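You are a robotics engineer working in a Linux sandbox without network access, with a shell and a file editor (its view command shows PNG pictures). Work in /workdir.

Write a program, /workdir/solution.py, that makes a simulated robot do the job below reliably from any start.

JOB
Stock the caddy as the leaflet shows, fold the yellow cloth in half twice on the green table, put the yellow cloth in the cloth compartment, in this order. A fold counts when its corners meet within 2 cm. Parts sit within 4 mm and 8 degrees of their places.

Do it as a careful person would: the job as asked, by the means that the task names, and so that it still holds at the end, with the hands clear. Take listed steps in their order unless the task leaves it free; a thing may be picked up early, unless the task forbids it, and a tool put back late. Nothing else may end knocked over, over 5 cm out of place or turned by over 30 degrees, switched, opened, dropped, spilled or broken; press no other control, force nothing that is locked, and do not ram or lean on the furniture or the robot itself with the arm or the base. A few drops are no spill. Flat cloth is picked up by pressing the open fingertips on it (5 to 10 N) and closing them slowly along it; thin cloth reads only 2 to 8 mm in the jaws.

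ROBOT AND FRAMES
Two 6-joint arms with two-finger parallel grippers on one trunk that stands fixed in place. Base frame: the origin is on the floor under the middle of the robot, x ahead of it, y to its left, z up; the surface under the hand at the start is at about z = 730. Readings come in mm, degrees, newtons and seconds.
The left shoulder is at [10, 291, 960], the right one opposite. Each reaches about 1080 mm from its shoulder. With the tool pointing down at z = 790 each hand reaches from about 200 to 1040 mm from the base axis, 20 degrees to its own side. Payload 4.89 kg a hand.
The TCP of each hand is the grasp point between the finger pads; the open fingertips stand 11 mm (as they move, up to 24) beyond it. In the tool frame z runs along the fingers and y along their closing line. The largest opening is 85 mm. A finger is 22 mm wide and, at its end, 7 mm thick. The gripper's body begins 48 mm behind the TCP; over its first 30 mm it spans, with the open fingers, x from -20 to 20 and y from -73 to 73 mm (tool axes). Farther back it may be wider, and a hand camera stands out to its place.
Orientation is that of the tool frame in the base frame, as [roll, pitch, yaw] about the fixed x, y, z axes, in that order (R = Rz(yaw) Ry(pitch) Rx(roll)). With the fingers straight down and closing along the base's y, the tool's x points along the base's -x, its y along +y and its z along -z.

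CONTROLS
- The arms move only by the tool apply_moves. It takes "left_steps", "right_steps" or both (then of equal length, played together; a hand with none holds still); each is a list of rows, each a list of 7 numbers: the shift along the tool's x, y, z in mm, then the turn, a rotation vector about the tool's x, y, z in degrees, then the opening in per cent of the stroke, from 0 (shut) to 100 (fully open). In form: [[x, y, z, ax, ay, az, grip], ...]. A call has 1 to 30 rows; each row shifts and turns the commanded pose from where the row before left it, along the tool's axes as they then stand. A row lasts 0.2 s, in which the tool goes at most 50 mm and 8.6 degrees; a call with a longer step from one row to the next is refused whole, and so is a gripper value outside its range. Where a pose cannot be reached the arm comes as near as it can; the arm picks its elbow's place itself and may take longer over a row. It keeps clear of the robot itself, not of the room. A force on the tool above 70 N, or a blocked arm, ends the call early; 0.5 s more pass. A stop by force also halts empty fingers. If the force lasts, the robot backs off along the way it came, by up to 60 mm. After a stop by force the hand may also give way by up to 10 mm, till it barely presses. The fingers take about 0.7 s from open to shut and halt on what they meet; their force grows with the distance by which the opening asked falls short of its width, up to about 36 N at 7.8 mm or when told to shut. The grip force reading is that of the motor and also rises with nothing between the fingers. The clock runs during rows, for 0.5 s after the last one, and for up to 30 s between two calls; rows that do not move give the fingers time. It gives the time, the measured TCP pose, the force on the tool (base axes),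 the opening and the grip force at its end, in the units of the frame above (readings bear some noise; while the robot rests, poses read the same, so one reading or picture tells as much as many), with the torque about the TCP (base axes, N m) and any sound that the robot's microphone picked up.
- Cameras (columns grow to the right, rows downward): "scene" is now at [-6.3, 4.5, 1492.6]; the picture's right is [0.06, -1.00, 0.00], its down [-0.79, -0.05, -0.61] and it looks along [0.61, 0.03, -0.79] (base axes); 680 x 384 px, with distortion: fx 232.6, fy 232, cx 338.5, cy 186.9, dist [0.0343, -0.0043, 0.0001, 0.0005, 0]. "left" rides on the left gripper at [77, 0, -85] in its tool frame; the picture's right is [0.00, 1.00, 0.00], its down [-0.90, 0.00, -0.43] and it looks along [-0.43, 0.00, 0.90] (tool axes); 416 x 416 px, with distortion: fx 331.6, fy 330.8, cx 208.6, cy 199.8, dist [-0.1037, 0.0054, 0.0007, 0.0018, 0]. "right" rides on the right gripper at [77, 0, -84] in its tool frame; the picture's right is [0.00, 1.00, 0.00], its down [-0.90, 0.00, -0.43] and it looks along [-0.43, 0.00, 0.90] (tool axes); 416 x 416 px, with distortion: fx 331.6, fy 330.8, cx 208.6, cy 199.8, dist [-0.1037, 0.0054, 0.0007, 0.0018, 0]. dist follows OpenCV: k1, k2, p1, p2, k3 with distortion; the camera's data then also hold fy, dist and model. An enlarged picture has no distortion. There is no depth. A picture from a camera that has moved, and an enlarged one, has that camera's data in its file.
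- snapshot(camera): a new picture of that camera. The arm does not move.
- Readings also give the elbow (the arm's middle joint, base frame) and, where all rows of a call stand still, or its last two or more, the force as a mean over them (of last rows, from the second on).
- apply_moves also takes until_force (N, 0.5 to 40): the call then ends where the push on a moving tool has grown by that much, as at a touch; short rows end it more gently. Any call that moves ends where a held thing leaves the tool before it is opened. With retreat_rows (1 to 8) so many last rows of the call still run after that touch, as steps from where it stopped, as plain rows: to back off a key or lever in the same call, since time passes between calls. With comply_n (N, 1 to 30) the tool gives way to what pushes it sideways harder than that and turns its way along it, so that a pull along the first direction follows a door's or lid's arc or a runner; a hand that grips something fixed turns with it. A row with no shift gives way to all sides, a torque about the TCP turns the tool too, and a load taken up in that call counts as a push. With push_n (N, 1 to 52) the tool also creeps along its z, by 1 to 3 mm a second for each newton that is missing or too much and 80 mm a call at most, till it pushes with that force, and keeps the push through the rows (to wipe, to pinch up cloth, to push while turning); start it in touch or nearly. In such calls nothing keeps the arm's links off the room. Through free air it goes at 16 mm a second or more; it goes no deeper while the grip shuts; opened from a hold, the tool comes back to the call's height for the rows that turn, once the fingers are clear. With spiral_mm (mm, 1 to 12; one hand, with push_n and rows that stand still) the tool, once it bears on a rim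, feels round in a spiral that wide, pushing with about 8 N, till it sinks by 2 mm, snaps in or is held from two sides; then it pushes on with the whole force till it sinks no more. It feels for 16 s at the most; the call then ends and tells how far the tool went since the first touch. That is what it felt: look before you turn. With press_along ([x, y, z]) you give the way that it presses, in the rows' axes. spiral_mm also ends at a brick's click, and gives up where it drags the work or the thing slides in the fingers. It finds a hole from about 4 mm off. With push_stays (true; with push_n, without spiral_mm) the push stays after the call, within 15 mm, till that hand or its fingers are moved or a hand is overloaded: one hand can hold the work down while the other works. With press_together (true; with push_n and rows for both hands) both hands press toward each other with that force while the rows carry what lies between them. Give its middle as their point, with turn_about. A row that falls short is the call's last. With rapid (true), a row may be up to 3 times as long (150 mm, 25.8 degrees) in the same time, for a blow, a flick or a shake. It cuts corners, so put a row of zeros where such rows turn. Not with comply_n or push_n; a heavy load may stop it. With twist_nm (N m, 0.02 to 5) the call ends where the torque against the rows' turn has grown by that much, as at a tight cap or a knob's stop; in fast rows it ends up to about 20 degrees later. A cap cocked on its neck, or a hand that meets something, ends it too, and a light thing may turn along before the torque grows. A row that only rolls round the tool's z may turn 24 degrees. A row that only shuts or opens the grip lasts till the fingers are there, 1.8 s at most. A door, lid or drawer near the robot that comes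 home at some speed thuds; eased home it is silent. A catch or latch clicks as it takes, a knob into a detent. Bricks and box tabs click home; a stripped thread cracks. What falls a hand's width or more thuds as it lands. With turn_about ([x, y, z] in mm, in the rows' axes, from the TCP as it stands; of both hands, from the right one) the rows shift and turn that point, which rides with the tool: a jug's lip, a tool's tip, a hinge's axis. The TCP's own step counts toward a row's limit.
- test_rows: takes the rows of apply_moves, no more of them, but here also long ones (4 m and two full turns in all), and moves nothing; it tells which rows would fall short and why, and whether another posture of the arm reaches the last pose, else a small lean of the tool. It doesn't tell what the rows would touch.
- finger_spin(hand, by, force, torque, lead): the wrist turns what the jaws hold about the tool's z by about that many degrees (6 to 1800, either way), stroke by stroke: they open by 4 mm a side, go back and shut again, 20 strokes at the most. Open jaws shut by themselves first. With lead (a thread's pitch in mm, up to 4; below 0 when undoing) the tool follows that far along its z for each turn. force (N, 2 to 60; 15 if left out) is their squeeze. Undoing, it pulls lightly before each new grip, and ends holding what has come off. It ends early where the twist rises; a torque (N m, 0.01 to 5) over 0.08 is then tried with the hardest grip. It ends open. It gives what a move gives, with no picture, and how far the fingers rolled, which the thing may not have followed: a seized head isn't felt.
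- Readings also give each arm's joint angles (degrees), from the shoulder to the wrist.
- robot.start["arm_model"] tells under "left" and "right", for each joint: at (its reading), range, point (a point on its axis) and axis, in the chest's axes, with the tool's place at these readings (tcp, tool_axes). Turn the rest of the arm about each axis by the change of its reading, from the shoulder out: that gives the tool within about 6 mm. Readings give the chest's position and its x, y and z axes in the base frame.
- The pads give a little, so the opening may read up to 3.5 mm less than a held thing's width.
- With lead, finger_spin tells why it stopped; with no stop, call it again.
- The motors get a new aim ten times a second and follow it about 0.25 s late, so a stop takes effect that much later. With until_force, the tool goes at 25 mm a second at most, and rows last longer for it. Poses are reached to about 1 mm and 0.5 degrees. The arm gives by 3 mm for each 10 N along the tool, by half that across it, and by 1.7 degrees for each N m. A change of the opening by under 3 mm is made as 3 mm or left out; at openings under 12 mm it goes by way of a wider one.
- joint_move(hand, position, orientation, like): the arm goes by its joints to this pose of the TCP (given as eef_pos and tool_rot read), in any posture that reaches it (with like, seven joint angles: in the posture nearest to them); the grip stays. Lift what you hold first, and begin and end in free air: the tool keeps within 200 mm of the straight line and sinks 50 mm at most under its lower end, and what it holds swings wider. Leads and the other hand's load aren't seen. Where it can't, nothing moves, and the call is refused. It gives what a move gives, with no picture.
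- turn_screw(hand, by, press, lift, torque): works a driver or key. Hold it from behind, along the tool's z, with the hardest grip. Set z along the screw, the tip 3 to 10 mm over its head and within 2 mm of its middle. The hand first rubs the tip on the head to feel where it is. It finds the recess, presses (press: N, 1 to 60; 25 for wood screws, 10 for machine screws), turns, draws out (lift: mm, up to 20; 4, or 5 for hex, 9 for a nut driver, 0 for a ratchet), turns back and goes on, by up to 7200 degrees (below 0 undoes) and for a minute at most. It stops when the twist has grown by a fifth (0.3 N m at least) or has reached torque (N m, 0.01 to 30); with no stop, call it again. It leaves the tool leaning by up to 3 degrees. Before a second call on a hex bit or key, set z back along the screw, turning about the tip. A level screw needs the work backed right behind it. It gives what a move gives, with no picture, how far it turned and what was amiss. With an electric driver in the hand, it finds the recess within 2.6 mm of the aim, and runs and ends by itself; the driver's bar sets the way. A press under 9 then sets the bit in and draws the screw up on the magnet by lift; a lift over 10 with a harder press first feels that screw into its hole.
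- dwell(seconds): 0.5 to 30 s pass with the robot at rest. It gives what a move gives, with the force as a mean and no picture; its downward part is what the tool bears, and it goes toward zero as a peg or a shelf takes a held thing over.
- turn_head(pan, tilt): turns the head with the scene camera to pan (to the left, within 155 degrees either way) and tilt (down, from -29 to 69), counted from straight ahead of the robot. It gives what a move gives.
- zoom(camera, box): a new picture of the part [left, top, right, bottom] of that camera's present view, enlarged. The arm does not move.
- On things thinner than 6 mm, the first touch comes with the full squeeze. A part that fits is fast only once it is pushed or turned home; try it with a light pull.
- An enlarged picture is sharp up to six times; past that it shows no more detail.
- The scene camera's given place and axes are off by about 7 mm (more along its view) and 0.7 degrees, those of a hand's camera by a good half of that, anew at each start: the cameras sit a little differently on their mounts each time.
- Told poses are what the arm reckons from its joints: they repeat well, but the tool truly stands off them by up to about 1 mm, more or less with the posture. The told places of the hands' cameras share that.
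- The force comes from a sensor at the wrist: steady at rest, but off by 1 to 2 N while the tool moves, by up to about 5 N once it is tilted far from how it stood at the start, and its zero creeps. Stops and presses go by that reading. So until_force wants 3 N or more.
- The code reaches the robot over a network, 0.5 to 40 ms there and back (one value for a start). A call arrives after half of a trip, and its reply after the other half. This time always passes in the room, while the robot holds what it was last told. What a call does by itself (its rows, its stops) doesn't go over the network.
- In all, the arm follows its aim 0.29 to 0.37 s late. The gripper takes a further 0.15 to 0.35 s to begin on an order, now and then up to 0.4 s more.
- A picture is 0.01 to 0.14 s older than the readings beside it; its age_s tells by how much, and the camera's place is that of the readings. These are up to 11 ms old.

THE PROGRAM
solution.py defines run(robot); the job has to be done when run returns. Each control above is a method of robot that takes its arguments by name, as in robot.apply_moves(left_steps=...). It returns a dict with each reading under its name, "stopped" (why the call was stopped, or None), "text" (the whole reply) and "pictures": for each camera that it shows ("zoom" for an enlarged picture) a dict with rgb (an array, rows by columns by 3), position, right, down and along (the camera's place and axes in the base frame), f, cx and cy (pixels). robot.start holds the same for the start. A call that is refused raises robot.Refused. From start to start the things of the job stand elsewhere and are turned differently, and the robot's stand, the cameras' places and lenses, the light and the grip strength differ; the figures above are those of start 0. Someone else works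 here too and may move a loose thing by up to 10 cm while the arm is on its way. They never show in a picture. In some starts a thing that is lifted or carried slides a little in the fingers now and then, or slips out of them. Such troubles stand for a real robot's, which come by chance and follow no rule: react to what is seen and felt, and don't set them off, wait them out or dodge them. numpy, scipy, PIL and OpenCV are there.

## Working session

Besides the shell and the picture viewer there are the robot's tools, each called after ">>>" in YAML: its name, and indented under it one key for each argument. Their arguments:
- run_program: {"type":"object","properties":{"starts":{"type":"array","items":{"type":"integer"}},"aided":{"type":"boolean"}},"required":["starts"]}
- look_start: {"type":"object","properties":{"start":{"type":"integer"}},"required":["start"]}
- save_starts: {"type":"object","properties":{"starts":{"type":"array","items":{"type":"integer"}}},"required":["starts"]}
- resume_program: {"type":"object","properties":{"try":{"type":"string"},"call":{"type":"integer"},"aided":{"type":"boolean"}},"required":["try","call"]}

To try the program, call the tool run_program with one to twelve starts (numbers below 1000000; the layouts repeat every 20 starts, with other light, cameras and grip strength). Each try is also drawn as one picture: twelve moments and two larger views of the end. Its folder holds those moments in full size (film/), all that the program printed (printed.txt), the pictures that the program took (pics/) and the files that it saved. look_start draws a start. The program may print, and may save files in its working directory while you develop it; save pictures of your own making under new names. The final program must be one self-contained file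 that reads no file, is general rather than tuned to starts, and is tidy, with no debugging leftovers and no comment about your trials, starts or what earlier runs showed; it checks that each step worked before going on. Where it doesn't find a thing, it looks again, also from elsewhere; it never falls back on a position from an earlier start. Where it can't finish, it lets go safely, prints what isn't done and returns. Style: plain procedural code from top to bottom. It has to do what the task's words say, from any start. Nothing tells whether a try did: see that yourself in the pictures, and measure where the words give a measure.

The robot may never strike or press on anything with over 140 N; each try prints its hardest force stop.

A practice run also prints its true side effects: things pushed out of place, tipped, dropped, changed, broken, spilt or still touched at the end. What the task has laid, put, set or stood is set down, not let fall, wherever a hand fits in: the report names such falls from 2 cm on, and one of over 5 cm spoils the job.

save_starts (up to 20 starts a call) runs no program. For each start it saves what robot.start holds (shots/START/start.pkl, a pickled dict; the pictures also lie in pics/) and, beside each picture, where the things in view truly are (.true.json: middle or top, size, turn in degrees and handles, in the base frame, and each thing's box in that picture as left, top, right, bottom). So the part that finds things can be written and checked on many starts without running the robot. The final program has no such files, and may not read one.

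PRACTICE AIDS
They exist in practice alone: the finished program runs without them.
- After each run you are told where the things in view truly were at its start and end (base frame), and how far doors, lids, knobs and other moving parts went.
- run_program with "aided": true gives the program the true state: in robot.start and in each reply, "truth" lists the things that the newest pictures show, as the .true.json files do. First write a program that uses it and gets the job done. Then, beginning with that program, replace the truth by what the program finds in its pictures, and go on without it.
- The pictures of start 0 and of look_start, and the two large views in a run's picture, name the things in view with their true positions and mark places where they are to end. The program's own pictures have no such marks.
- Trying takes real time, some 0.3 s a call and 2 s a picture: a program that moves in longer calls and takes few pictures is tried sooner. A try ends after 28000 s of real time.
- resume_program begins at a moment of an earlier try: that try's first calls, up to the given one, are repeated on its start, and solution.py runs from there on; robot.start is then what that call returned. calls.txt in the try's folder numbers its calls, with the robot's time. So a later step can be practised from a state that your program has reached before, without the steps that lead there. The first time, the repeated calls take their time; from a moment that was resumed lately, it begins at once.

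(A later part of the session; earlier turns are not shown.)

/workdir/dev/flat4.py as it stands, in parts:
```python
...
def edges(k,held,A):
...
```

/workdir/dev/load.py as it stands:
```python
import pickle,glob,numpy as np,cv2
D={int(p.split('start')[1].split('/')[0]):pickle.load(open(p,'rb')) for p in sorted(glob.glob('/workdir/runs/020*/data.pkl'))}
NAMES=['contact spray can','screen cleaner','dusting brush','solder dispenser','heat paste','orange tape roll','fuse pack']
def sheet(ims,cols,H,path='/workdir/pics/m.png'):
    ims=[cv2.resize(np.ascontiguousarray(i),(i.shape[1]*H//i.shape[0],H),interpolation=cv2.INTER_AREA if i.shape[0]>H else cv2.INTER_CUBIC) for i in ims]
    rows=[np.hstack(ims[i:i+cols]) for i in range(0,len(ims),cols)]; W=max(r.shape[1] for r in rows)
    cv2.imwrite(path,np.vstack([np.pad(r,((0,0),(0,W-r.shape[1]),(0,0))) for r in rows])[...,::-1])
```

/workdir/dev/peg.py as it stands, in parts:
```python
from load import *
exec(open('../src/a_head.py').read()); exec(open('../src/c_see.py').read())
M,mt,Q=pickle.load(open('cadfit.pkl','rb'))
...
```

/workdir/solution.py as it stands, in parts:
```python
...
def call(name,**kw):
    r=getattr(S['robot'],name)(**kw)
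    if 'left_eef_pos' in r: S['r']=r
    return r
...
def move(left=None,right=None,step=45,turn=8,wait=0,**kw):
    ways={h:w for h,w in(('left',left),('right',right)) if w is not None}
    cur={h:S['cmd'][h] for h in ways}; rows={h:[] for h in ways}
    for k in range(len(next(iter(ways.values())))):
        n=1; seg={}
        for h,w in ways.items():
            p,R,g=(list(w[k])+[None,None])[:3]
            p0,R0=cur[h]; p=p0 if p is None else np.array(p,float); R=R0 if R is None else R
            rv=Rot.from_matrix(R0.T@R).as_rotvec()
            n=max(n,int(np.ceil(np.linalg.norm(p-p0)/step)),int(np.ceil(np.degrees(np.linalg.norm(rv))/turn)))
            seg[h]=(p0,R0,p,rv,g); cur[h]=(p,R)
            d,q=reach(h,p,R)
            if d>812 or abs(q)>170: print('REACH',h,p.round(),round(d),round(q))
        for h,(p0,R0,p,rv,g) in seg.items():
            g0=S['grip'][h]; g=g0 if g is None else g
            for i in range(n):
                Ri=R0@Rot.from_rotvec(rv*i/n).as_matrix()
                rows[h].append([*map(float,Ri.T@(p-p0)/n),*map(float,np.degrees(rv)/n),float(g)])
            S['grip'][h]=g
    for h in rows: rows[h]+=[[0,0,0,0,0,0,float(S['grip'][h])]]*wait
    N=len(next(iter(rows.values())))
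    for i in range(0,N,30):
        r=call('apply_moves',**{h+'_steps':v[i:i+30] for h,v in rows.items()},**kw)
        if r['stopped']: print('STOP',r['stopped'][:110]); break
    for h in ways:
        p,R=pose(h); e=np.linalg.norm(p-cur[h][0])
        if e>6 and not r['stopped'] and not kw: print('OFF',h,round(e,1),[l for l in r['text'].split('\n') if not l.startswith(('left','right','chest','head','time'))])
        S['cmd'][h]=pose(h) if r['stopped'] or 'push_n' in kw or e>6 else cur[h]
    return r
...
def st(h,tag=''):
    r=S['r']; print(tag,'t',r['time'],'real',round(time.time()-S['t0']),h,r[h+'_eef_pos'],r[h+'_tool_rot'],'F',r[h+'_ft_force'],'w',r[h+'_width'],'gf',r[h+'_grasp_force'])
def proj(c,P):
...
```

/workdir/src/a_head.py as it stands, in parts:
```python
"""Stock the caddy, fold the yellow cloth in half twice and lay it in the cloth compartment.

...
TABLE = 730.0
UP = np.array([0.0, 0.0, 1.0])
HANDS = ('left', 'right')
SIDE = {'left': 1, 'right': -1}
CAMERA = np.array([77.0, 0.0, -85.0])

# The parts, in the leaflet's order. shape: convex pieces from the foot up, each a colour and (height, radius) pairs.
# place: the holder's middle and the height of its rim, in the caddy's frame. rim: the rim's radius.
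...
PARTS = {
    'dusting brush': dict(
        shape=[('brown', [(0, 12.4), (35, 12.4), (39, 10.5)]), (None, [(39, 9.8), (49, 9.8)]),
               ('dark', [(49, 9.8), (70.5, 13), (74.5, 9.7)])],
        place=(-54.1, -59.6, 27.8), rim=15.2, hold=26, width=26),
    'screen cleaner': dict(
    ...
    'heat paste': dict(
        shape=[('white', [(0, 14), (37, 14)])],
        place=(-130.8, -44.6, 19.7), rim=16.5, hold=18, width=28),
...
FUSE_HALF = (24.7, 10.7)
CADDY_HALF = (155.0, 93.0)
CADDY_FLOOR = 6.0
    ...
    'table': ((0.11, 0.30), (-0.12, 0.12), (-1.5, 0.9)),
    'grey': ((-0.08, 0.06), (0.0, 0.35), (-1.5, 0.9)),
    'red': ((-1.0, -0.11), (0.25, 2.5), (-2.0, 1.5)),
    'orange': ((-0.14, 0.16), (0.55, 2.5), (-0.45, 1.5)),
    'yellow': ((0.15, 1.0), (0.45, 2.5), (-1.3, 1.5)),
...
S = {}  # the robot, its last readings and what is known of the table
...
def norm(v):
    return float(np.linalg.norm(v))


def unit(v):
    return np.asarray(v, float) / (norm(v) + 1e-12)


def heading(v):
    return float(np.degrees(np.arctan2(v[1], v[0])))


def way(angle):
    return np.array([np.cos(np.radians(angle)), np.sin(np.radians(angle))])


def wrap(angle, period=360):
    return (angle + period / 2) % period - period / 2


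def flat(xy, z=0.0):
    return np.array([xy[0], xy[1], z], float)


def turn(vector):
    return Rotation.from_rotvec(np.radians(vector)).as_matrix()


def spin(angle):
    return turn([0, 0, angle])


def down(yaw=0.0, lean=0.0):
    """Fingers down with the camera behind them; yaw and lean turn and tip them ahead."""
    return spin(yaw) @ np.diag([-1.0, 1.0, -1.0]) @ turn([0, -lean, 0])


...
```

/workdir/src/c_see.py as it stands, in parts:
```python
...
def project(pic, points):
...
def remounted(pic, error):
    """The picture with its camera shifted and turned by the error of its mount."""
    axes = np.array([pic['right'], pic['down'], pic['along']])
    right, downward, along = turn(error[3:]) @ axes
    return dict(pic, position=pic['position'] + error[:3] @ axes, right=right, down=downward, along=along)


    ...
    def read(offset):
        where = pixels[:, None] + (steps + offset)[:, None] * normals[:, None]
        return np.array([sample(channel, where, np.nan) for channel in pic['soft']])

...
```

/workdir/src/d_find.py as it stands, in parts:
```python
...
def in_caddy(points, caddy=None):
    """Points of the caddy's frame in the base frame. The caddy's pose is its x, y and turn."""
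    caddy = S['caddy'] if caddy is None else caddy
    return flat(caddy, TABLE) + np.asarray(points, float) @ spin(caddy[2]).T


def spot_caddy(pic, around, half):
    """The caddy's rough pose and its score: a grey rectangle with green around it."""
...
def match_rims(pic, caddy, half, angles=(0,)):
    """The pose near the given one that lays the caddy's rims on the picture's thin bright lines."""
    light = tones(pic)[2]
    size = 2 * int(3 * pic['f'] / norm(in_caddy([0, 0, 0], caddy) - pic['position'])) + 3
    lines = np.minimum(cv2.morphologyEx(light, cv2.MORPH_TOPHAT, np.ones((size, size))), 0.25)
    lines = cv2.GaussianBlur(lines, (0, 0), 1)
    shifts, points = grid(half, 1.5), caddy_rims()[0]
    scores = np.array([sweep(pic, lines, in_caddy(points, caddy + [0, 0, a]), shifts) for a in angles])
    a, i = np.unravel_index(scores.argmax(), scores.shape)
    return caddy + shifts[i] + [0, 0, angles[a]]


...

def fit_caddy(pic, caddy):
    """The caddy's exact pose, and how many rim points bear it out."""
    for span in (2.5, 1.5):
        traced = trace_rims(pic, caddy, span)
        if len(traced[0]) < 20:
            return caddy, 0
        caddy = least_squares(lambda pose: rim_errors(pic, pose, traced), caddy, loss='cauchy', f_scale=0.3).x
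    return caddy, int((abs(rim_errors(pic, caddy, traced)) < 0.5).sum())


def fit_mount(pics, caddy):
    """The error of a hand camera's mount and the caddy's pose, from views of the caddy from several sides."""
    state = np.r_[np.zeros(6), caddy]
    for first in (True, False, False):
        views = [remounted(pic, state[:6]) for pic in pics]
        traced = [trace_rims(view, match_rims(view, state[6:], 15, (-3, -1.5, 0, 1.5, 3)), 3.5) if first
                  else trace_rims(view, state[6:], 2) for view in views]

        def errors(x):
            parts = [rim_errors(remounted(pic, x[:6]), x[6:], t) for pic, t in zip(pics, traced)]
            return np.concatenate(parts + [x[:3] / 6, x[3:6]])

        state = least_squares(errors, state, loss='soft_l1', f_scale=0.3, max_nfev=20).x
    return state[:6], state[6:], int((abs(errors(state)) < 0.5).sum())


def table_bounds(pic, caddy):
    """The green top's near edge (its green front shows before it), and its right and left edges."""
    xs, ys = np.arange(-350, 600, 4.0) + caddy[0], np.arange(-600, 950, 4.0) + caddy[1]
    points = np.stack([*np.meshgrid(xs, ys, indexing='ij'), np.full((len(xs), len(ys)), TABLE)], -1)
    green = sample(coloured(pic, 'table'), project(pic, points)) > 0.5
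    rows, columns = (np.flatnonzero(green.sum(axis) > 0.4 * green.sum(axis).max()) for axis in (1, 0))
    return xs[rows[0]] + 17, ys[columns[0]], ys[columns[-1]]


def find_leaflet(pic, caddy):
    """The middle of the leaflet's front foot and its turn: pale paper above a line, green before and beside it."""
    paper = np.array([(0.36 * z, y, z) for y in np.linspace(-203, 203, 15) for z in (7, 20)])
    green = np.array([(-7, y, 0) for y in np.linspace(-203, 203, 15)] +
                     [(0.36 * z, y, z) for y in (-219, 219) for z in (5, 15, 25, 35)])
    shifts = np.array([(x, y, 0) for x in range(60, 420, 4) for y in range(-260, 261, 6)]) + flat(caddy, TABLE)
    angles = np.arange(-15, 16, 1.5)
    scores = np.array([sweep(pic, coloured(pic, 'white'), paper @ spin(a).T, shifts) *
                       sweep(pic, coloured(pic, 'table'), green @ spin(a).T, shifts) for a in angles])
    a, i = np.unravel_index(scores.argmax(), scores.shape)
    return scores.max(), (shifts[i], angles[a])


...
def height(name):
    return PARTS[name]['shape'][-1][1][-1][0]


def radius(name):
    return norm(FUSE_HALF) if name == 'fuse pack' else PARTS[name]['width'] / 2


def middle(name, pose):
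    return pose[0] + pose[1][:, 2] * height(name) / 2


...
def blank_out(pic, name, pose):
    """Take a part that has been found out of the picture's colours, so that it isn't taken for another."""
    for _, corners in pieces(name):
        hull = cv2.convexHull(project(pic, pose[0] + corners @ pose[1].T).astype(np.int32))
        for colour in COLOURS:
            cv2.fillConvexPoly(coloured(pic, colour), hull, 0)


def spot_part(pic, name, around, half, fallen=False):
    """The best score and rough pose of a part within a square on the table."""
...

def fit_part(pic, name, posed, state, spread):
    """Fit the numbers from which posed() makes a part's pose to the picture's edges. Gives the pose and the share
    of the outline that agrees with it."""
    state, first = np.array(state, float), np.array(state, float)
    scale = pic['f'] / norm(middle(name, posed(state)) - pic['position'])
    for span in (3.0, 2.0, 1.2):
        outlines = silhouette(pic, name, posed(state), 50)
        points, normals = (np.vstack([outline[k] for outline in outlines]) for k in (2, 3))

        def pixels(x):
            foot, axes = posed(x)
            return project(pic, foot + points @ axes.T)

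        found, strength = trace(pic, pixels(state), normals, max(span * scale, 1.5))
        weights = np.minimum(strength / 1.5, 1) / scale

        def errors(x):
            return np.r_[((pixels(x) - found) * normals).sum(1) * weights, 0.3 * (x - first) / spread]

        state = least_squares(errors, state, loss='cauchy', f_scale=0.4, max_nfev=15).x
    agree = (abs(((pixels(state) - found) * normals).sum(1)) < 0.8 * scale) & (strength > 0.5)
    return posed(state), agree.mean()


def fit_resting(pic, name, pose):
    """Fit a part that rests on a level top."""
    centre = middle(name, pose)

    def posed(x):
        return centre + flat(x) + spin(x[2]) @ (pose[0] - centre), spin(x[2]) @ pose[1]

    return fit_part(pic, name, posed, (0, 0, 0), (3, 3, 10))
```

View /workdir/pics/m.png

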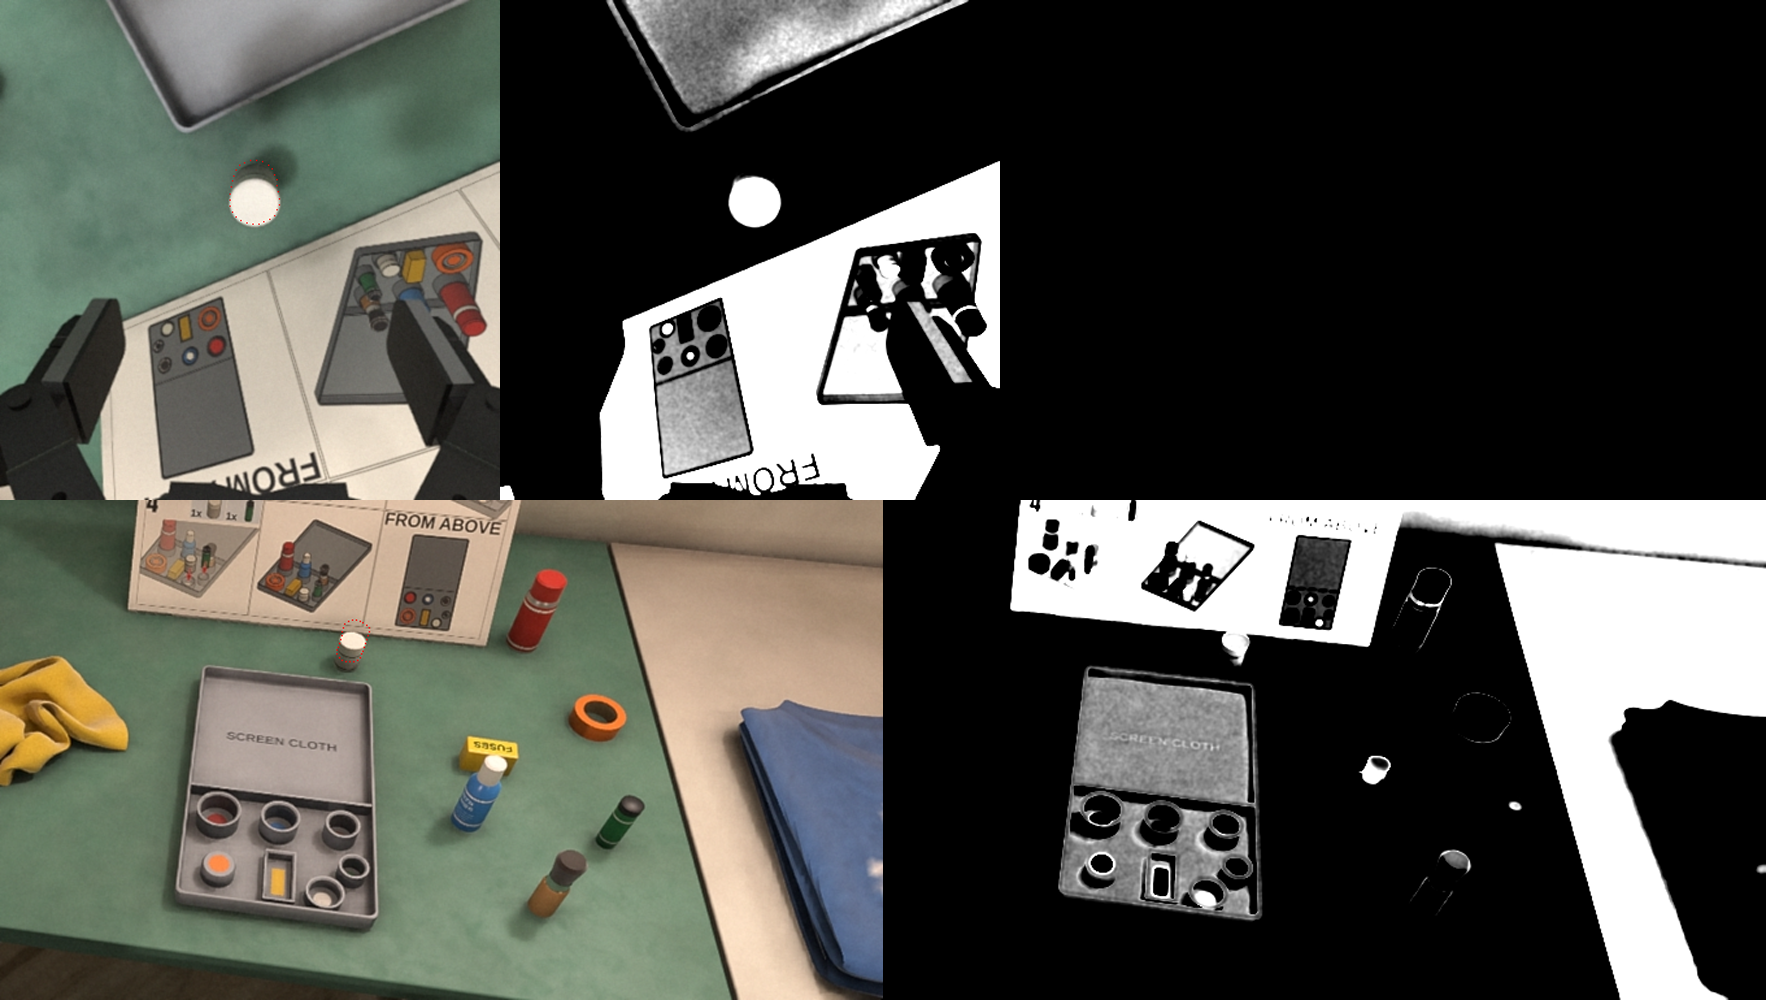

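```bash
cd /workdir/src; python3 - <<'E'
s=open('a_head.py').read()
s=s.replace("shape=[('white', [(0, 14), (37, 14)])]","shape=[('grey', [(0, 14), (36, 14)]), ('white', [(36, 14), (37, 14)])]")
s=s.replace("'grey': ((-0.08, 0.06), (0.0, 0.35), (-1.5, 0.9))","'grey': ((-0.08, 0.09), (0.02, 0.38), (-1.5, 1.5))")
s=s.replace("(0.55, 2.5), (-0.45, 1.5))","(0.5, 2.5), (-1.2, 1.5))")
s=s.replace("CAMERA = np.array([77.0, 0.0, -85.0])\n","CAMERA = np.array([77.0, 0.0, -85.0])\nPARKED = {'left': (430, 480, 1050), 'right': (400, -640, 1050)}\n")
open('a_head.py','w').write(s)
s=open('d_find.py').read()
s=s.replace("def fit_mount(pics, caddy):","def fit_mount(pics, caddy):").replace("match_rims(view, state[6:], 15, (-3, -1.5, 0, 1.5, 3))","match_rims(view, state[6:], 12, (-1.5, 0, 1.5))")
s=s.replace("    state = np.r_[np.zeros(6), caddy]\n","    state = np.r_[np.zeros(6), match_rims(pics[1], caddy, 42, (-4, -2, 0, 2, 4))]\n")
s=s.replace("[x[:3] / 6, x[3:6]]","[x[:3] / 6, 2 * x[3:6]]")
open('d_find.py','w').write(s)
E
cat > b_move.py <<'E'

# ---------------------------------------------------------------- the arms

def shoulder(hand):
    return np.array([60.0, 420.0 * SIDE[hand], 960.0])


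def wrist(hand, p, R):
    """The wrist's middle seen from the shoulder, the normal of the arm's plane and the axis that bends the wrist."""
    centre = p - 242 * R[:, 2] - shoulder(hand)
    swing = heading(centre) + SIDE[hand] * np.degrees(np.arcsin(min(1.0, 134 / norm(centre[:2]))))
    normal = flat(way(swing + 90))
    return centre, normal, unit(np.cross(R[:, 2], normal))


def stretch_and_roll(hand, p, R):
    """How far the arm has to stretch for a pose, and the angle of its last joint."""
    centre, normal, axis = wrist(hand, p, R)
    span = centre - 100 * axis
    roll = np.degrees(np.arctan2(-R[:, 0] @ np.cross(axis, R[:, 2]), -R[:, 0] @ axis))
    return norm(span - normal * (span @ normal)), SIDE[hand] * roll


def reachable(hand, p, R):
    stretch, roll = stretch_and_roll(hand, p, R)
    return stretch < 803 and abs(roll) < 160


def arm_line(hand, p, R):
    """Points along the arm from the elbow to the gripper's body."""
    centre, normal, axis = wrist(hand, p, R)
    bend = centre - 100 * axis
    forearm = bend + SIDE[hand] * 127 * normal
    span = forearm - normal * (forearm @ normal)
    length = min(norm(span), 816)
    along = (length ** 2 + 425 ** 2 - 392 ** 2) / (2 * length)
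    elbow = along * unit(span) + np.sqrt(max(0, 425 ** 2 - along ** 2)) * np.cross(unit(span), normal)
    joints = [elbow, forearm, bend, centre, centre + 142 * R[:, 2]]
    return shoulder(hand) + np.vstack([np.linspace(a, b, 8) for a, b in zip(joints, joints[1:])])


def arms_apart(poses):
    left, right = (arm_line(hand, *poses[hand][:2]) for hand in HANDS)
    return np.linalg.norm(left[:, None] - right, axis=2).min()


def finger_length(opening):
    """How far the fingertips stand beyond the TCP."""
    return np.sqrt(57.15 ** 2 - (opening / 2 - 4.9) ** 2) - 32.9


def hand_points(opening):
    """Points all over the fingers, the gripper, the camera and the wrist, in the tool frame."""
    tip, jaw = finger_length(opening), opening / 2
    boxes = [((-11, 11), (jaw, jaw + 8), (tip - 20, tip)), ((-11, 11), (jaw, jaw + 14), (tip - 40, tip - 20)),
             ((-14, 14), (jaw, jaw + 28), (-48, tip - 40)), ((-20, 20), (0, max(jaw + 31, 62)), (-78, -48)),
             ((-38, 38), (0, 50), (-150, -78)), ((50, 102), (0, 23), (-115, -74)), ((-45, 45), (0, 45), (-290, -150))]
    half = np.vstack([np.stack(np.meshgrid(*[np.linspace(a, b, int((b - a) / 14) + 2) for a, b in box]), -1).reshape(-1, 3)
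                      for box in boxes])
    return np.vstack([half, half * [1, -1, 1]])


def box_gap(local, half):
    beyond = abs(local) - half
    return (np.linalg.norm(np.maximum(beyond, 0), axis=1) + np.minimum(beyond.max(1), 0)).min()


def clearance(points, but=None):
    """The least distance from the points to the caddy, the leaflet and the parts."""
    foot, angle = S['leaflet']
    gaps = [box_gap((points - in_caddy([0, 0, 12])) @ spin(S['caddy'][2]), (*CADDY_HALF, 12)),
            box_gap((points - foot) @ spin(angle) @ turn([0, 20, 0]) - [70, 0, 141], (76, 216, 147))]
    for name, pose in S['parts'].items():
        if name != but:
            local = (points - middle(name, pose)) @ pose[1]
            if name == 'fuse pack':
                gaps.append(box_gap(local, (*FUSE_HALF, height(name) / 2)))
            else:
                gaps.append(box_gap(np.c_[np.hypot(local[:, 0], local[:, 1]), local[:, 2]], (radius(name), height(name) / 2)))
    return min(gaps)


def call(control, **arguments):
    reply = getattr(S['robot'], control)(**arguments)
    if 'left_eef_pos' in reply:
        S['reply'] = reply
    return reply


def width(hand):
    return S['reply'][hand + '_width']


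def force(hand):
    return np.array(S['reply'][hand + '_ft_force'], float)


def measured(hand):
    angles = S['reply'][hand + '_tool_rot']
    return np.array(S['reply'][hand + '_eef_pos'], float), Rotation.from_euler('xyz', angles, degrees=True).as_matrix()


def move(ways, step=45, wait=0, **options):
    """Move hands together along straight lines. ways gives each hand's stations (position, rotation, opening),
    where None or nothing keeps a value. Tells whether the move ran to its end."""
    aims = {hand: S['aim'][hand] for hand in ways}
    rows = {hand: [] for hand in ways}
    for stations in zip(*ways.values()):
        legs, count = {}, 1
        for hand, station in zip(ways, stations):
            p, R, opening = (*station, None, None)[:3]
            p0, R0 = aims[hand]
            aims[hand] = (p0 if p is None else np.array(p, float), R0 if R is None else R)
            if opening is not None:
                S['grip'][hand] = float(np.clip(opening / 0.85, 0, 100))
            legs[hand] = (R0, aims[hand][0] - p0, Rotation.from_matrix(R0.T @ aims[hand][1]).as_rotvec(degrees=True))
            count = max(count, int(np.ceil(norm(legs[hand][1]) / step)), int(np.ceil(norm(legs[hand][2]) / 8)))
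        for hand, (R0, shift, rotation) in legs.items():
            rows[hand] += [[*(shift @ R0 @ turn(rotation * i / count) / count).tolist(), *(rotation / count).tolist(),
                            S['grip'][hand]] for i in range(count)]
    for hand in ways:
        rows[hand] += [[0, 0, 0, 0, 0, 0, S['grip'][hand]]] * wait
    for first in range(0, len(rows[hand]), 30):
        steps = {hand + '_steps': rows[hand][first:first + 30] for hand in ways}
        if call('apply_moves', **steps, **options)['stopped']:
            break
    done = not S['reply']['stopped']
    for hand in ways:
        exact = done and 'push_n' not in options and norm(measured(hand)[0] - aims[hand][0]) < 8
        S['aim'][hand] = aims[hand] if exact else measured(hand)
    return done


def go(hand, p=None, R=None, opening=None, **options):
    return move({hand: [(p, R, opening)]}, **options)


def shifted(hand, shift):
    return S['aim'][hand][0] + shift


def lifted(hand, z):
    """The hand's position, raised to a height over the table if it is lower."""
    return shifted(hand, UP * max(0.0, TABLE + z - S['aim'][hand][0][2]))


def park(hand):
    move({hand: [(lifted(hand, 170),), (PARKED[hand], down())]})


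def view(point, R, distance):
    """The pose from which a hand's camera sees a point a little above the picture's middle."""
    return point - R @ (CAMERA + distance * np.array([-0.27, 0, 0.963])), R


def snapshot(camera):
    return remounted(call('snapshot', camera=camera)['pictures'][camera], S['mount'][camera])


def zoom_on(wide, point, size):
    """An enlarged head picture that spans about this size around a point."""
    (u, v), half = project(wide, point), size / 2 * wide['f'] / ((point - wide['position']) @ wide['along'])
    rows, columns = wide['rgb'].shape[:2]
    box = np.clip([u - 1.77 * half, v - half, u + 1.77 * half, v + half], 0, [columns, rows, columns, rows])
    pic = call('zoom', camera='scene', box=[int(edge) for edge in box])['pictures']['zoom']
    return remounted(pic, S['mount']['scene']) if 'head shift' not in S else dict(pic, position=pic['position'] + S['head shift'])

E
python3 - <<'E'
s=open('/workdir/src/b_move.py').read()
s=s[:s.index("def snapshot(camera)")]+'''def snapshot(hand):
    return remounted(call('snapshot', camera=hand)['pictures'][hand], S['mount'][hand])


def head_picture(point=None, size=0):
    """The head's whole picture, or an enlarged one that spans about this size around a point."""
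    if point is None:
        pic = S['wide'] = call('snapshot', camera='scene')['pictures']['scene']
    else:
        wide = S['wide']
        u, v = project(wide, point - S['head shift'])
        half = size / 2 * wide['f'] / ((point - wide['position']) @ wide['along'])
        box = np.clip([u - 1.77 * half, v - half, u + 1.77 * half, v + half], 0, wide['rgb'].shape[1::-1] * 2)
        pic = call('zoom', camera='scene', box=[int(edge) for edge in box])['pictures']['zoom']
    return dict(pic, position=pic['position'] + S['head shift'])

'''
open('/workdir/src/b_move.py','w').write(s)
E
cat > e_parts.py <<'E'

# ---------------------------------------------------------------- first look

def calibrate(hand):
    """Look at the caddy's rims from three sides to learn how the hand's camera sits and where the caddy is."""
    for attempt in range(3):
        pics = []
        for x, y, yaw, lean in ((-60, 40, 80, 0), (-120, 0, 0, 0), (-50, -40, -90, -10)):
            R = down(S['caddy'][2] + yaw * SIDE[hand], lean)
            go(hand, *view(in_caddy([x, y * SIDE[hand], 25]), R, 245), wait=2)
            pics.append(call('snapshot', camera=hand)['pictures'][hand])
        mount, caddy, support = fit_mount(pics, S['caddy'])
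        if support > 400:
            S['mount'][hand], S['caddy'] = mount, caddy
            return park(hand)
        park(hand)
        S['caddy'] = caddy_from_head()
    raise RuntimeError("the caddy's holders weren't made out")


def caddy_from_head():
    for pan, tilt in ((None, None), (0, 52), (-25, 48), (25, 48)):
        if pan is not None:
            call('turn_head', pan=pan, tilt=tilt)
        score, caddy = spot_caddy(head_picture(), (650, -50), 380)
        if score > 0.6:
            pic = head_picture(in_caddy([0, 0, 10], caddy), 330)
            return fit_caddy(pic, match_rims(pic, caddy, 21, np.arange(-6, 7, 1.5)))[0]
    raise RuntimeError("the caddy wasn't found")


def survey():
    move({hand: [(PARKED[hand], down(), 85)] for hand in HANDS}, wait=1)
    S['caddy'] = caddy_from_head()
    calibrate('left')
    calibrate('right')
    S['head shift'] = flat(S['caddy'] - caddy_from_head())
    wide = dict(S['wide'], position=S['wide']['position'] + S['head shift'])
    S['table'] = table_bounds(wide, S['caddy'])
    score, S['leaflet'] = find_leaflet(wide, S['caddy'])
    if score < 0.4:
        raise RuntimeError("the leaflet wasn't found")
    parts_from_head()


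def loose_parts():
    return [name for name in PARTS if name not in S['stocked']]


def parts_from_head():
    """Note where the head sees the parts that are still on the table."""
    near, right, _ = S['table']
    centre = np.array([near + 270, right + 250, TABLE])
    pic = head_picture(centre, 580)
    for name in S['stocked']:
        blank_out(pic, name, S['parts'][name])
    for name in loose_parts():
        score, pose = spot_part(pic, name, centre, 300)
        S['parts'].pop(name, None)
        if score > 0.4:
            S['parts'][name] = pose
            blank_out(pic, name, pose)


def parts_from_hand(pic, around, half):
    """Note the parts that a hand's picture shows clearly within a square on the table, and give their names."""
    seen = []
    for name in S['stocked']:
        blank_out(pic, name, S['parts'][name])
    for name in loose_parts():
        score, pose = spot_part(pic, name, around, half)
        if score > 0.35:
            pose, agreement = fit_resting(pic, name, pose)
            if agreement > 0.65:
                S['parts'][name] = pose
                blank_out(pic, name, pose)
                seen.append(name)
    return seen


# ---------------------------------------------------------------- stocking the caddy

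def grasp_pose(name, yaw, lean):
    """The right hand's pose around an upright part."""
    R = down(yaw, lean)
    pads = S['parts'][name][0] + UP * (PARTS[name]['hold'] + 12)
    return pads - R[:, 2] * (finger_length(PARTS[name]['width']) - 12), R


def backed_off(p, R, z):
    """The pose moved back along the fingers to a height over the table."""
    return p + R[:, 2] * (TABLE + z - p[2]) / R[2, 2], R


def plan_grasp(name):
    """The yaw and lean that take a part with the most room and the least turning."""
    points = hand_points(PARTS[name]['width'] + 16)
    along = heading(S['parts'][name][1][:, 0])
    yaws = [wrap(along), wrap(along + 180)] if name == 'fuse pack' else range(-105, 106, 15)
    best = (np.inf, 0, 0)
    for effort, yaw, lean in sorted((abs(y) / 30 + abs(a) / 3, y, a) for y in yaws for a in (0, 8, -8, 16, 24, 32)):
        p, R = grasp_pose(name, yaw, lean)
        high = backed_off(p, R, 150)[0]
        if effort < best[0] and reachable('right', p, R) and reachable('right', high, R):
            room = min(clearance(q + points @ R.T, name) for q in np.linspace(p, high, 4))
            best = min(best, (effort + max(0, 16 - room) + 10 * max(0, 4 - room), yaw, lean))
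    if best[0] == np.inf:
        raise RuntimeError(f'the {name} is out of reach')
    return best[1:]


def pick(name):
    """Take an upright part. Gives its foot in the tool frame and the hand's lean, or None."""
    span = PARTS[name]['width']
    for attempt in range(3):
        before = S['parts'][name][0]
        p, R = backed_off(*grasp_pose(name, *plan_grasp(name)), 150)
        move({'right': [(lifted('right', 150),), (p, R, span + 16)]}, wait=1)
        if name not in parts_from_hand(snapshot('right'), before, 130):
            return None
        yaw, lean = plan_grasp(name)
        if norm(S['parts'][name][0] - before) < 25:
            break
    p, R = grasp_pose(name, yaw, lean)
    above = backed_off(p, R, height(name) + finger_length(span) + 12)
    move({'right': [backed_off(p, R, 150), above]})
    if go('right', p, until_force=4):
        go('right', opening=span - 10)
    if S['reply']['stopped'] or abs(width('right') - span + 1) > 4:
        go('right', opening=span + 16)
        go('right', *backed_off(p, R, 150))
        return None
    p, R = measured('right')
    foot = (S['parts'].pop(name)[0] - p) @ R * [1, 0, 1]
    return foot, lean


def held_pose(held):
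    foot, lean = held
    p, R = measured('right')
    return p + R @ foot, R @ down(0, lean).T


def carrying_pose(held, point):
    """The hand's pose that holds the part upright, square to the caddy, with its foot at a point."""
    R = down(S['caddy'][2], held[1])
    return point - R @ held[0], R


def fit_held(pic, name, held):
    """How the part sits in the fingers."""
    p, R = measured('right')
    pads = UP * (finger_length(PARTS[name]['width']) - 12)
    offset = (held[0] - pads) @ down(0, held[1]).T

    def in_hand(x):
        return pads + x[:3] + offset @ down(0, held[1] + x[3]), held[1] + x[3]

    _, agreement, state = fit_state(pic, name, lambda x: held_pose(in_hand(x)), (0, 0, 0, 0), (1.5, 0.7, 2, 2))
    return in_hand(state), agreement


def holding(name):
    return abs(width('right') - PARTS[name]['width']) < 8


def insert(name, held):
    """Carry the part to its holder and set it down in it."""
    x, y, rim = PARTS[name]['place']
    span = PARTS[name]['width']
    p, R = S['aim']['right']
    carried = move({'right': [backed_off(p, R, p[2] - TABLE + 115), carrying_pose(held, in_caddy([x, y, 115])),
                              carrying_pose(held, in_caddy([x, y, rim + 28]))]}, wait=1)
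    if not carried or not holding(name):
        return False
    pic = snapshot('right')
    S['caddy'], support = fit_caddy(pic, match_rims(pic, S['caddy'], 6))
    held, agreement = fit_held(pic, name, held)
    p, R = carrying_pose(held, in_caddy([x, y, rim + 4]))
    go('right', p, R, wait=1)
    go('right', shifted('right', flat(p - measured('right')[0])), wait=1)
    go('right', shifted('right', -UP * (rim + 4 - CADDY_FLOOR + 4)), step=4, until_force=4)
    if held_pose(held)[0][2] > TABLE + CADDY_FLOOR + 5:
        move({'right': [(None,)] * 5}, push_n=8, spiral_mm=4, press_along=(-UP @ R).tolist())
    go('right', opening=span + (4 if name == 'tape roll' else 9), wait=1)
    go('right', lifted('right', 150), wait=1)
    return True


def seated(name):
    """Whether the right hand's camera sees the part standing in its holder."""
    x, y, _ = PARTS[name]['place']
    pic = snapshot('right')
    place = (in_caddy([x, y, CADDY_FLOOR]), spin(S['caddy'][2]))
    pose, agreement = fit_resting(pic, name, place)
    S['parts'][name] = place
    return agreement > 0.4 and norm(pose[0] - place[0]) < 4


def stock(name):
    for attempt in range(3):
        if name in S['parts']:
            held = pick(name)
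            if held and insert(name, held):
                seated(name)
                S['stocked'].append(name)
                return
        go('right', opening=60)
        park('right')
        parts_from_head()

E
python3 - <<'E'
s=open('/workdir/src/d_find.py').read()
s=s.replace('''def fit_part(pic, name, posed, state, spread):
    """Fit the numbers from which posed() makes a part's pose to the picture's edges. Gives the pose and the share
    of the outline that agrees with it."""''','''def fit_state(pic, name, posed, state, spread):
    """Fit the numbers from which posed() makes a part's pose to the picture's edges. Gives the pose, the share
    of the outline that agrees with it, and the numbers."""''')
s=s.replace("return posed(state), agree.mean()","return posed(state), agree.mean(), state").replace("return fit_part(pic, name, posed, (0, 0, 0), (3, 3, 10))","return fit_state(pic, name, posed, (0, 0, 0), (3, 3, 10))[:2]")
open('/workdir/src/d_find.py','w').write(s)
E
cat > z_run.py <<'E'

def begin(robot):
    S.clear()
    S.update({'robot': robot, 'reply': robot.start, 'parts': {}, 'stocked': [], 'head shift': np.zeros(3),
              'mount': {hand: np.zeros(6) for hand in HANDS}, 'grip': {hand: 100.0 for hand in HANDS}})
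    S['aim'] = {hand: measured(hand) for hand in HANDS}


def run(robot):
    begin(robot)
    survey()
    for name in PARTS:
        stock(name)
    park('right')
E
cat > ../dev/hooks.py <<'E'

# ======== development hooks
import sys as _sys, pickle as _pk, time as _tm
_T={}; _PICS=[]
def _f(v):
    if isinstance(v,(tuple,list)): return '('+' '.join(_f(x) for x in v)+')'
    if isinstance(v,np.ndarray):
        if v.shape==(3,3): return 'R'+_f(Rotation.from_matrix(v).as_euler('xyz',degrees=True))
        return '['+' '.join(_f(x) for x in v)+']' if v.size<13 else f'<{v.shape}>'
    if isinstance(v,(float,np.floating)): return f'{v:.2f}' if abs(v)<1.5 else f'{v:.1f}'
    if isinstance(v,dict): return '{}'
    return str(v)
def log(*a): open('log.txt','a').write(' '.join(_f(v) for v in a)+'\n')
_call=call; _N=[0]
def call(control,**kw):
    r=_call(control,**kw); _N[0]+=1
    f=_sys._getframe(1); st=[]
    while f and len(st)<3:
        if f.f_code.co_name not in('move','go','w','<lambda>'): st.append(f'{f.f_code.co_name}:{f.f_lineno}')
        f=f.f_back
    hs=[h for h in HANDS if h+'_steps' in kw]
    log(f'#{_N[0]}',r.get('time'),control[:4],st[0],*[(h[0],np.array(r[h+'_eef_pos']),'F',np.array(r[h+'_ft_force']),'w',r[h+'_width'],'gf',round(r[h+'_grasp_force'])) for h in hs],*(['STOP',r['stopped'][:120]] if r.get('stopped') else []))
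    ex=[l for l in r.get('text','').split('\n') if l.strip() and not l.startswith(('left','right','chest','head','time','truth','scene','zoom'))]
    if ex and control=='apply_moves': log('     TEXT',' | '.join(ex)[:330])
    for t in r.get('truth') or []:
        n=t['name'].replace('orange ',''); o=_T.get(n)
        if 'centre' in t and n!='yellow cloth' and o and (norm(np.subtract(o['centre'],t['centre']))>1.5 or abs(o.get('tilt',0)-t.get('tilt',0))>1): log('     TRUTH',n,np.array(t['centre']),'tilt',t.get('tilt'),'yaw',t.get('yaw'),'was',np.array(o['centre']))
        _T[n]=t
    return r
def _wrap(n,show=lambda a,r:r):
    g=globals()[n]
    def w(*a,**k):
        r=g(*a,**k); log('   ',n,*[x for x in a if isinstance(x,str)],'->',show(a,r)); return r
    globals()[n]=w
def _err(a,r):
    t=_T.get(a[1]); return (r[1],'err',middle(a[1],r[0])-t['centre']) if t else r
def _held(a,r):
    t=_T.get(a[1]); _PICS.append(({k:v for k,v in a[0].items() if k in('rgb','position','right','down','along','f','fy','cx','cy','dist')},a[1],a[2],measured('right'),S['caddy'],t)); _pk.dump(_PICS,open('held.pkl','wb'))
    return (r[1],'d',r[0][0]-a[2][0],r[0][1]-a[2][1],'err',middle(a[1],held_pose(r[0]))-t['centre'] if t else 0)
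for _n in('fit_mount','fit_caddy','plan_grasp','seated','parts_from_hand','table_bounds','find_leaflet'): _wrap(_n)
_wrap('fit_resting',_err); _wrap('fit_held',_held)
E
cat > ../build.sh <<'E'
#!/bin/bash
# build.sh [extra dev files]
cd /workdir; cat src/[a-z]_*.py "$@" > solution.py; python3 -m py_compile solution.py && python3 -m pyflakes solution.py 2>/dev/null; wc -l solution.py
E
chmod +x ../build.sh; ../build.sh dev/hooks.py; cd ../dev; python3 tfind.py | grep -E "spot|heat|tape"
```

```text
893 solution.py
23 spot 0.98 [-14.   6.   0.] rims [-14.   3.   0.] fit [-13.4   3.4   0.3] 137 mount [ 0.9 -0.7  0.2] 678 [-0.1 -0.1 -0.1  0.  -0.   0.1] [0.2 0.4 1.5]
    tape rol 1.03 0.24 [-0.6  2.8] close 0.8 [ 1.9 -0.7] fit [ 1.4 -1. ] 0.96 
    heat pas 0.61 0.43 [-4.6 -0.5] close 0.89 [ 0.9 -1. ] fit [ 0.8 -0.8] 0.91 
24 spot 0.92 [-3. -4. -3.] rims [-4.5 -8.5  0. ] fit [-4.9 -7.2  0.6] 195 mount [-0.5  0.1  0.3] 676 [-0.2  0.  -0.1  0.  -0.1  0.1] [0.1 0.3 1.4]
    tape rol 1.02 0.19 [ 8.7 -0.9] close 0.55 [-0.5 -1.1] fit [-0.8 -0.2] 0.88 
    heat pas 0.7 0.37 [ 6.7 -0.9] close 0.96 [ 0.6 -1. ] fit [-0.4  0.5] 0.97 
25 spot 0.95 [-4.  9.  0.] rims [-10.    4.5   0. ] fit [-9.6  4.9  0.1] 133 mount [ 1.7 -0.1  0.3] 695 [ 0.1 -0.1 -0.1  0.  -0.   0.2] [0.1 0.3 1.4]
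    tape rol 1.03 0.13 [-0.2  3.4] close 0.78 [ 2.2 -0.2] fit [ 1.4 -0.5] 0.94 
    heat pas 0.87 0.44 [2.  3.4] close 0.93 [ 1.4 -0.2] fit [1.7 0.1] 0.95 
26 spot 0.93 [-28.  18.   0.] rims [-23.5  12.    0. ] fit [-23.2  11.7  -0.4] 71 mount [ 0.6 -0.3  0.1] 692 [ 0.1 -0.2 -0.1  0.  -0.   0.1] [0.1 0.4 1.3]
    tape rol 1.02 0.17 [-11.1   8. ] close 0.88 [1. 2.] fit [1.4 0.2] 0.88 
    heat pas 0.71 0.39 [-2.9  6. ] close 0.89 [-0.1 -0.2] fit [ 0.7 -0.5] 0.94 
28 spot 0.97 [  0. -14.   0.] rims [ -3.  -15.5   0. ] fit [ -3.7 -14.9  -0. ] 207 mount [-0.1 -1.1 -0.5] 689 [ 0.4  0.2 -0.1 -0.   0.1 -0.3] [0.1 0.3 1.3]
    tape rol 1.02 0.12 [ 2.6 -2.8] close 1.03 [ 1.9 -0.4] fit [ 0.3 -0.2] 0.9 
    heat pas 0.6 0.43 [ 2.4 -2.8] close 0.83 [ 1.7 -0.4] fit [-0.1  0.1] 0.95 
29 spot 0.97 [-9. 19.  0.] rims [-10.5  11.5   0. ] fit [-10.3  11.9   0.4] 192 mount [-0.4 -1.5 -0. ] 691 [ 0.1  0.1 -0.  -0.   0.   0. ] [0.1 0.3 1.3]
    tape rol 0.97 0.12 [1.3 0.7] close 1.03 [0.7 0.1] fit [ 0.2 -0.4] 1.0 
    heat pas 0.85 0.42 [-0.7  0.3] close 0.91 [-1.3 -0.3] fit [-0.  -1.2] 0.96 
37 spot 0.97 [24. -4.  0.] rims [ 15.  -11.5   0. ] fit [ 15.7 -11.5   0.1] 105 mount [1.  0.5 0.4] 698 [-0.1 -0.  -0.   0.  -0.1  0.3] [0.1 0.2 0.9]
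    tape rol 1.02 0.11 [ 2.  -2.8] close 1.03 [1.2 2.4] fit [1.2 0.8] 0.92 
    heat pas 0.75 0.39 [11.6 -4.8] close 0.95 [1.7 0.2] fit [1.3 0.2] 0.9 
38 spot 0.94 [-17.   9.   0.] rims [-15.5   6.    0. ] fit [-14.5   5.5  -0.5] 132 mount [-0.3 -0.1 -0.1] 678 [ 0.2  0.2 -0.1 -0.   0.1 -0.1] [0.1 0.2 0.8]
    tape rol 0.99 0.13 [-5.8  4.7] close 0.79 [0.1 1.6] fit [-0.   0.4] 0.9 
    heat pas 0.69 0.36 [-3.8  2.7] close 0.9 [-0.9 -0.5] fit [-0.7  0.2] 0.94 
```

>>> run_program:
  starts: [23,9]
  aided: true

```text
start 23: the program ran to its end; ended at 205 s after 115 calls; force stops 0; side effects: none; picture: runs/021_start23/film.png
truly, at the start (base frame, mm): contact spray can middle [926.0, -363.0, 778.0], turned 41.0 degrees; screen cleaner middle [646.0, -278.0, 775.0], turned -167.0 degrees; dusting brush middle [552.0, -340.0, 768.0], turned 93.0 degrees; solder dispenser middle [641.0, -413.0, 761.0], turned 41.0 degrees; heat paste middle [857.0, -160.0, 749.0], turned 9.0 degrees; orange tape roll middle [805.0, -426.0, 739.0], turned 127.0 degrees; fuse pack middle [724.0, -302.0, 745.0], turned -2.0 degrees; yellow cloth middle [696.0, 179.0, 746.0], its own corners [[607.0, 249.0, 735.0], [641.0, 184.0, 731.0], [723.0, 81.0, 731.0], [770.0, 237.0, 736.0]], 29% lying open; green table top [798.0, 77.0, 730.0], turned -90.0 degrees; cloth compartment top [719.0, -90.0, 736.0], turned -90.0 degrees; grey caddy middle [653.0, -90.0, 744.0], turned -90.0 degrees
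truly, at the end (base frame, mm): contact spray can middle [589.0, -34.0, 784.0], turned -32.0 degrees; screen cleaner middle [591.0, -94.0, 781.0], turned -166.0 degrees; dusting brush middle [593.0, -153.0, 774.0], turned 94.0 degrees; solder dispenser middle [547.0, -165.0, 767.0], turned 42.0 degrees; heat paste middle [515.0, -141.0, 755.0], turned 11.0 degrees; orange tape roll middle [526.0, -40.0, 745.0], turned 129.0 degrees; fuse pack middle [528.0, -99.0, 751.0], turned -88.0 degrees; yellow cloth middle [696.0, 179.0, 746.0], its own corners [[607.0, 249.0, 735.0], [641.0, 184.0, 731.0], [723.0, 81.0, 731.0], [770.0, 237.0, 736.0]], 29% lying open; green table top [798.0, 77.0, 730.0], turned -90.0 degrees; cloth compartment top [712.0, -91.0, 736.0], turned -89.0 degrees; red drive module middle [508.0, 720.0, 741.0], turned -90.0 degrees; folded blue t-shirt middle [688.0, -702.0, 759.0], turned -89.0 degrees; green drive module middle [553.0, 720.0, 741.0], turned -90.0 degrees; folded blue t-shirt middle [684.0, -712.0, 739.0], turned -91.0 degrees; blue drive module middle [598.0, 720.0, 741.0], turned -90.0 degrees

start 9: the program ran to its end; ended at 201 s after 115 calls; force stops 0; side effects: none; picture: runs/021_start9/film.png
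truly, at the start (base frame, mm): contact spray can middle [797.0, -332.0, 778.0], turned -121.0 degrees; screen cleaner middle [781.0, -270.0, 775.0], turned -118.0 degrees; dusting brush middle [603.0, -290.0, 768.0], turned 37.0 degrees; solder dispenser middle [1018.0, -346.0, 761.0], turned 37.0 degrees; heat paste middle [694.0, -457.0, 749.0], turned 79.0 degrees; orange tape roll middle [696.0, -308.0, 739.0], turned -6.0 degrees; fuse pack middle [890.0, -423.0, 745.0], turned -59.0 degrees; yellow cloth middle [863.0, 164.0, 748.0], its own corners [[783.0, 220.0, 731.0], [806.0, 180.0, 731.0], [900.0, 71.0, 731.0], [879.0, 215.0, 740.0]], 25% lying open; green table top [898.0, 28.0, 730.0], turned -90.0 degrees; cloth compartment top [819.0, -140.0, 736.0], turned -90.0 degrees; grey caddy middle [753.0, -140.0, 744.0], turned -90.0 degrees; folded blue t-shirt middle [788.0, -752.0, 759.0], turned -89.0 degrees
truly, at the end (base frame, mm): contact spray can middle [689.0, -82.0, 784.0], turned -122.0 degrees; screen cleaner middle [689.0, -144.0, 781.0], turned -74.0 degrees; dusting brush middle [688.0, -204.0, 774.0], turned 38.0 degrees; solder dispenser middle [643.0, -214.0, 767.0], turned 21.0 degrees; heat paste middle [611.0, -188.0, 755.0], turned 81.0 degrees; orange tape roll middle [627.0, -87.0, 745.0], turned -7.0 degrees; fuse pack middle [626.0, -145.0, 751.0], turned -91.0 degrees; yellow cloth middle [863.0, 164.0, 748.0], its own corners [[783.0, 220.0, 731.0], [806.0, 180.0, 731.0], [900.0, 71.0, 731.0], [879.0, 215.0, 740.0]], 25% lying open; green table top [898.0, 28.0, 730.0], turned -90.0 degrees; cloth compartment top [809.0, -144.0, 736.0], turned -90.0 degrees; red drive module middle [608.0, 670.0, 741.0], turned -90.0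 degrees; green drive module middle [653.0, 670.0, 741.0], turned -90.0 degrees
```

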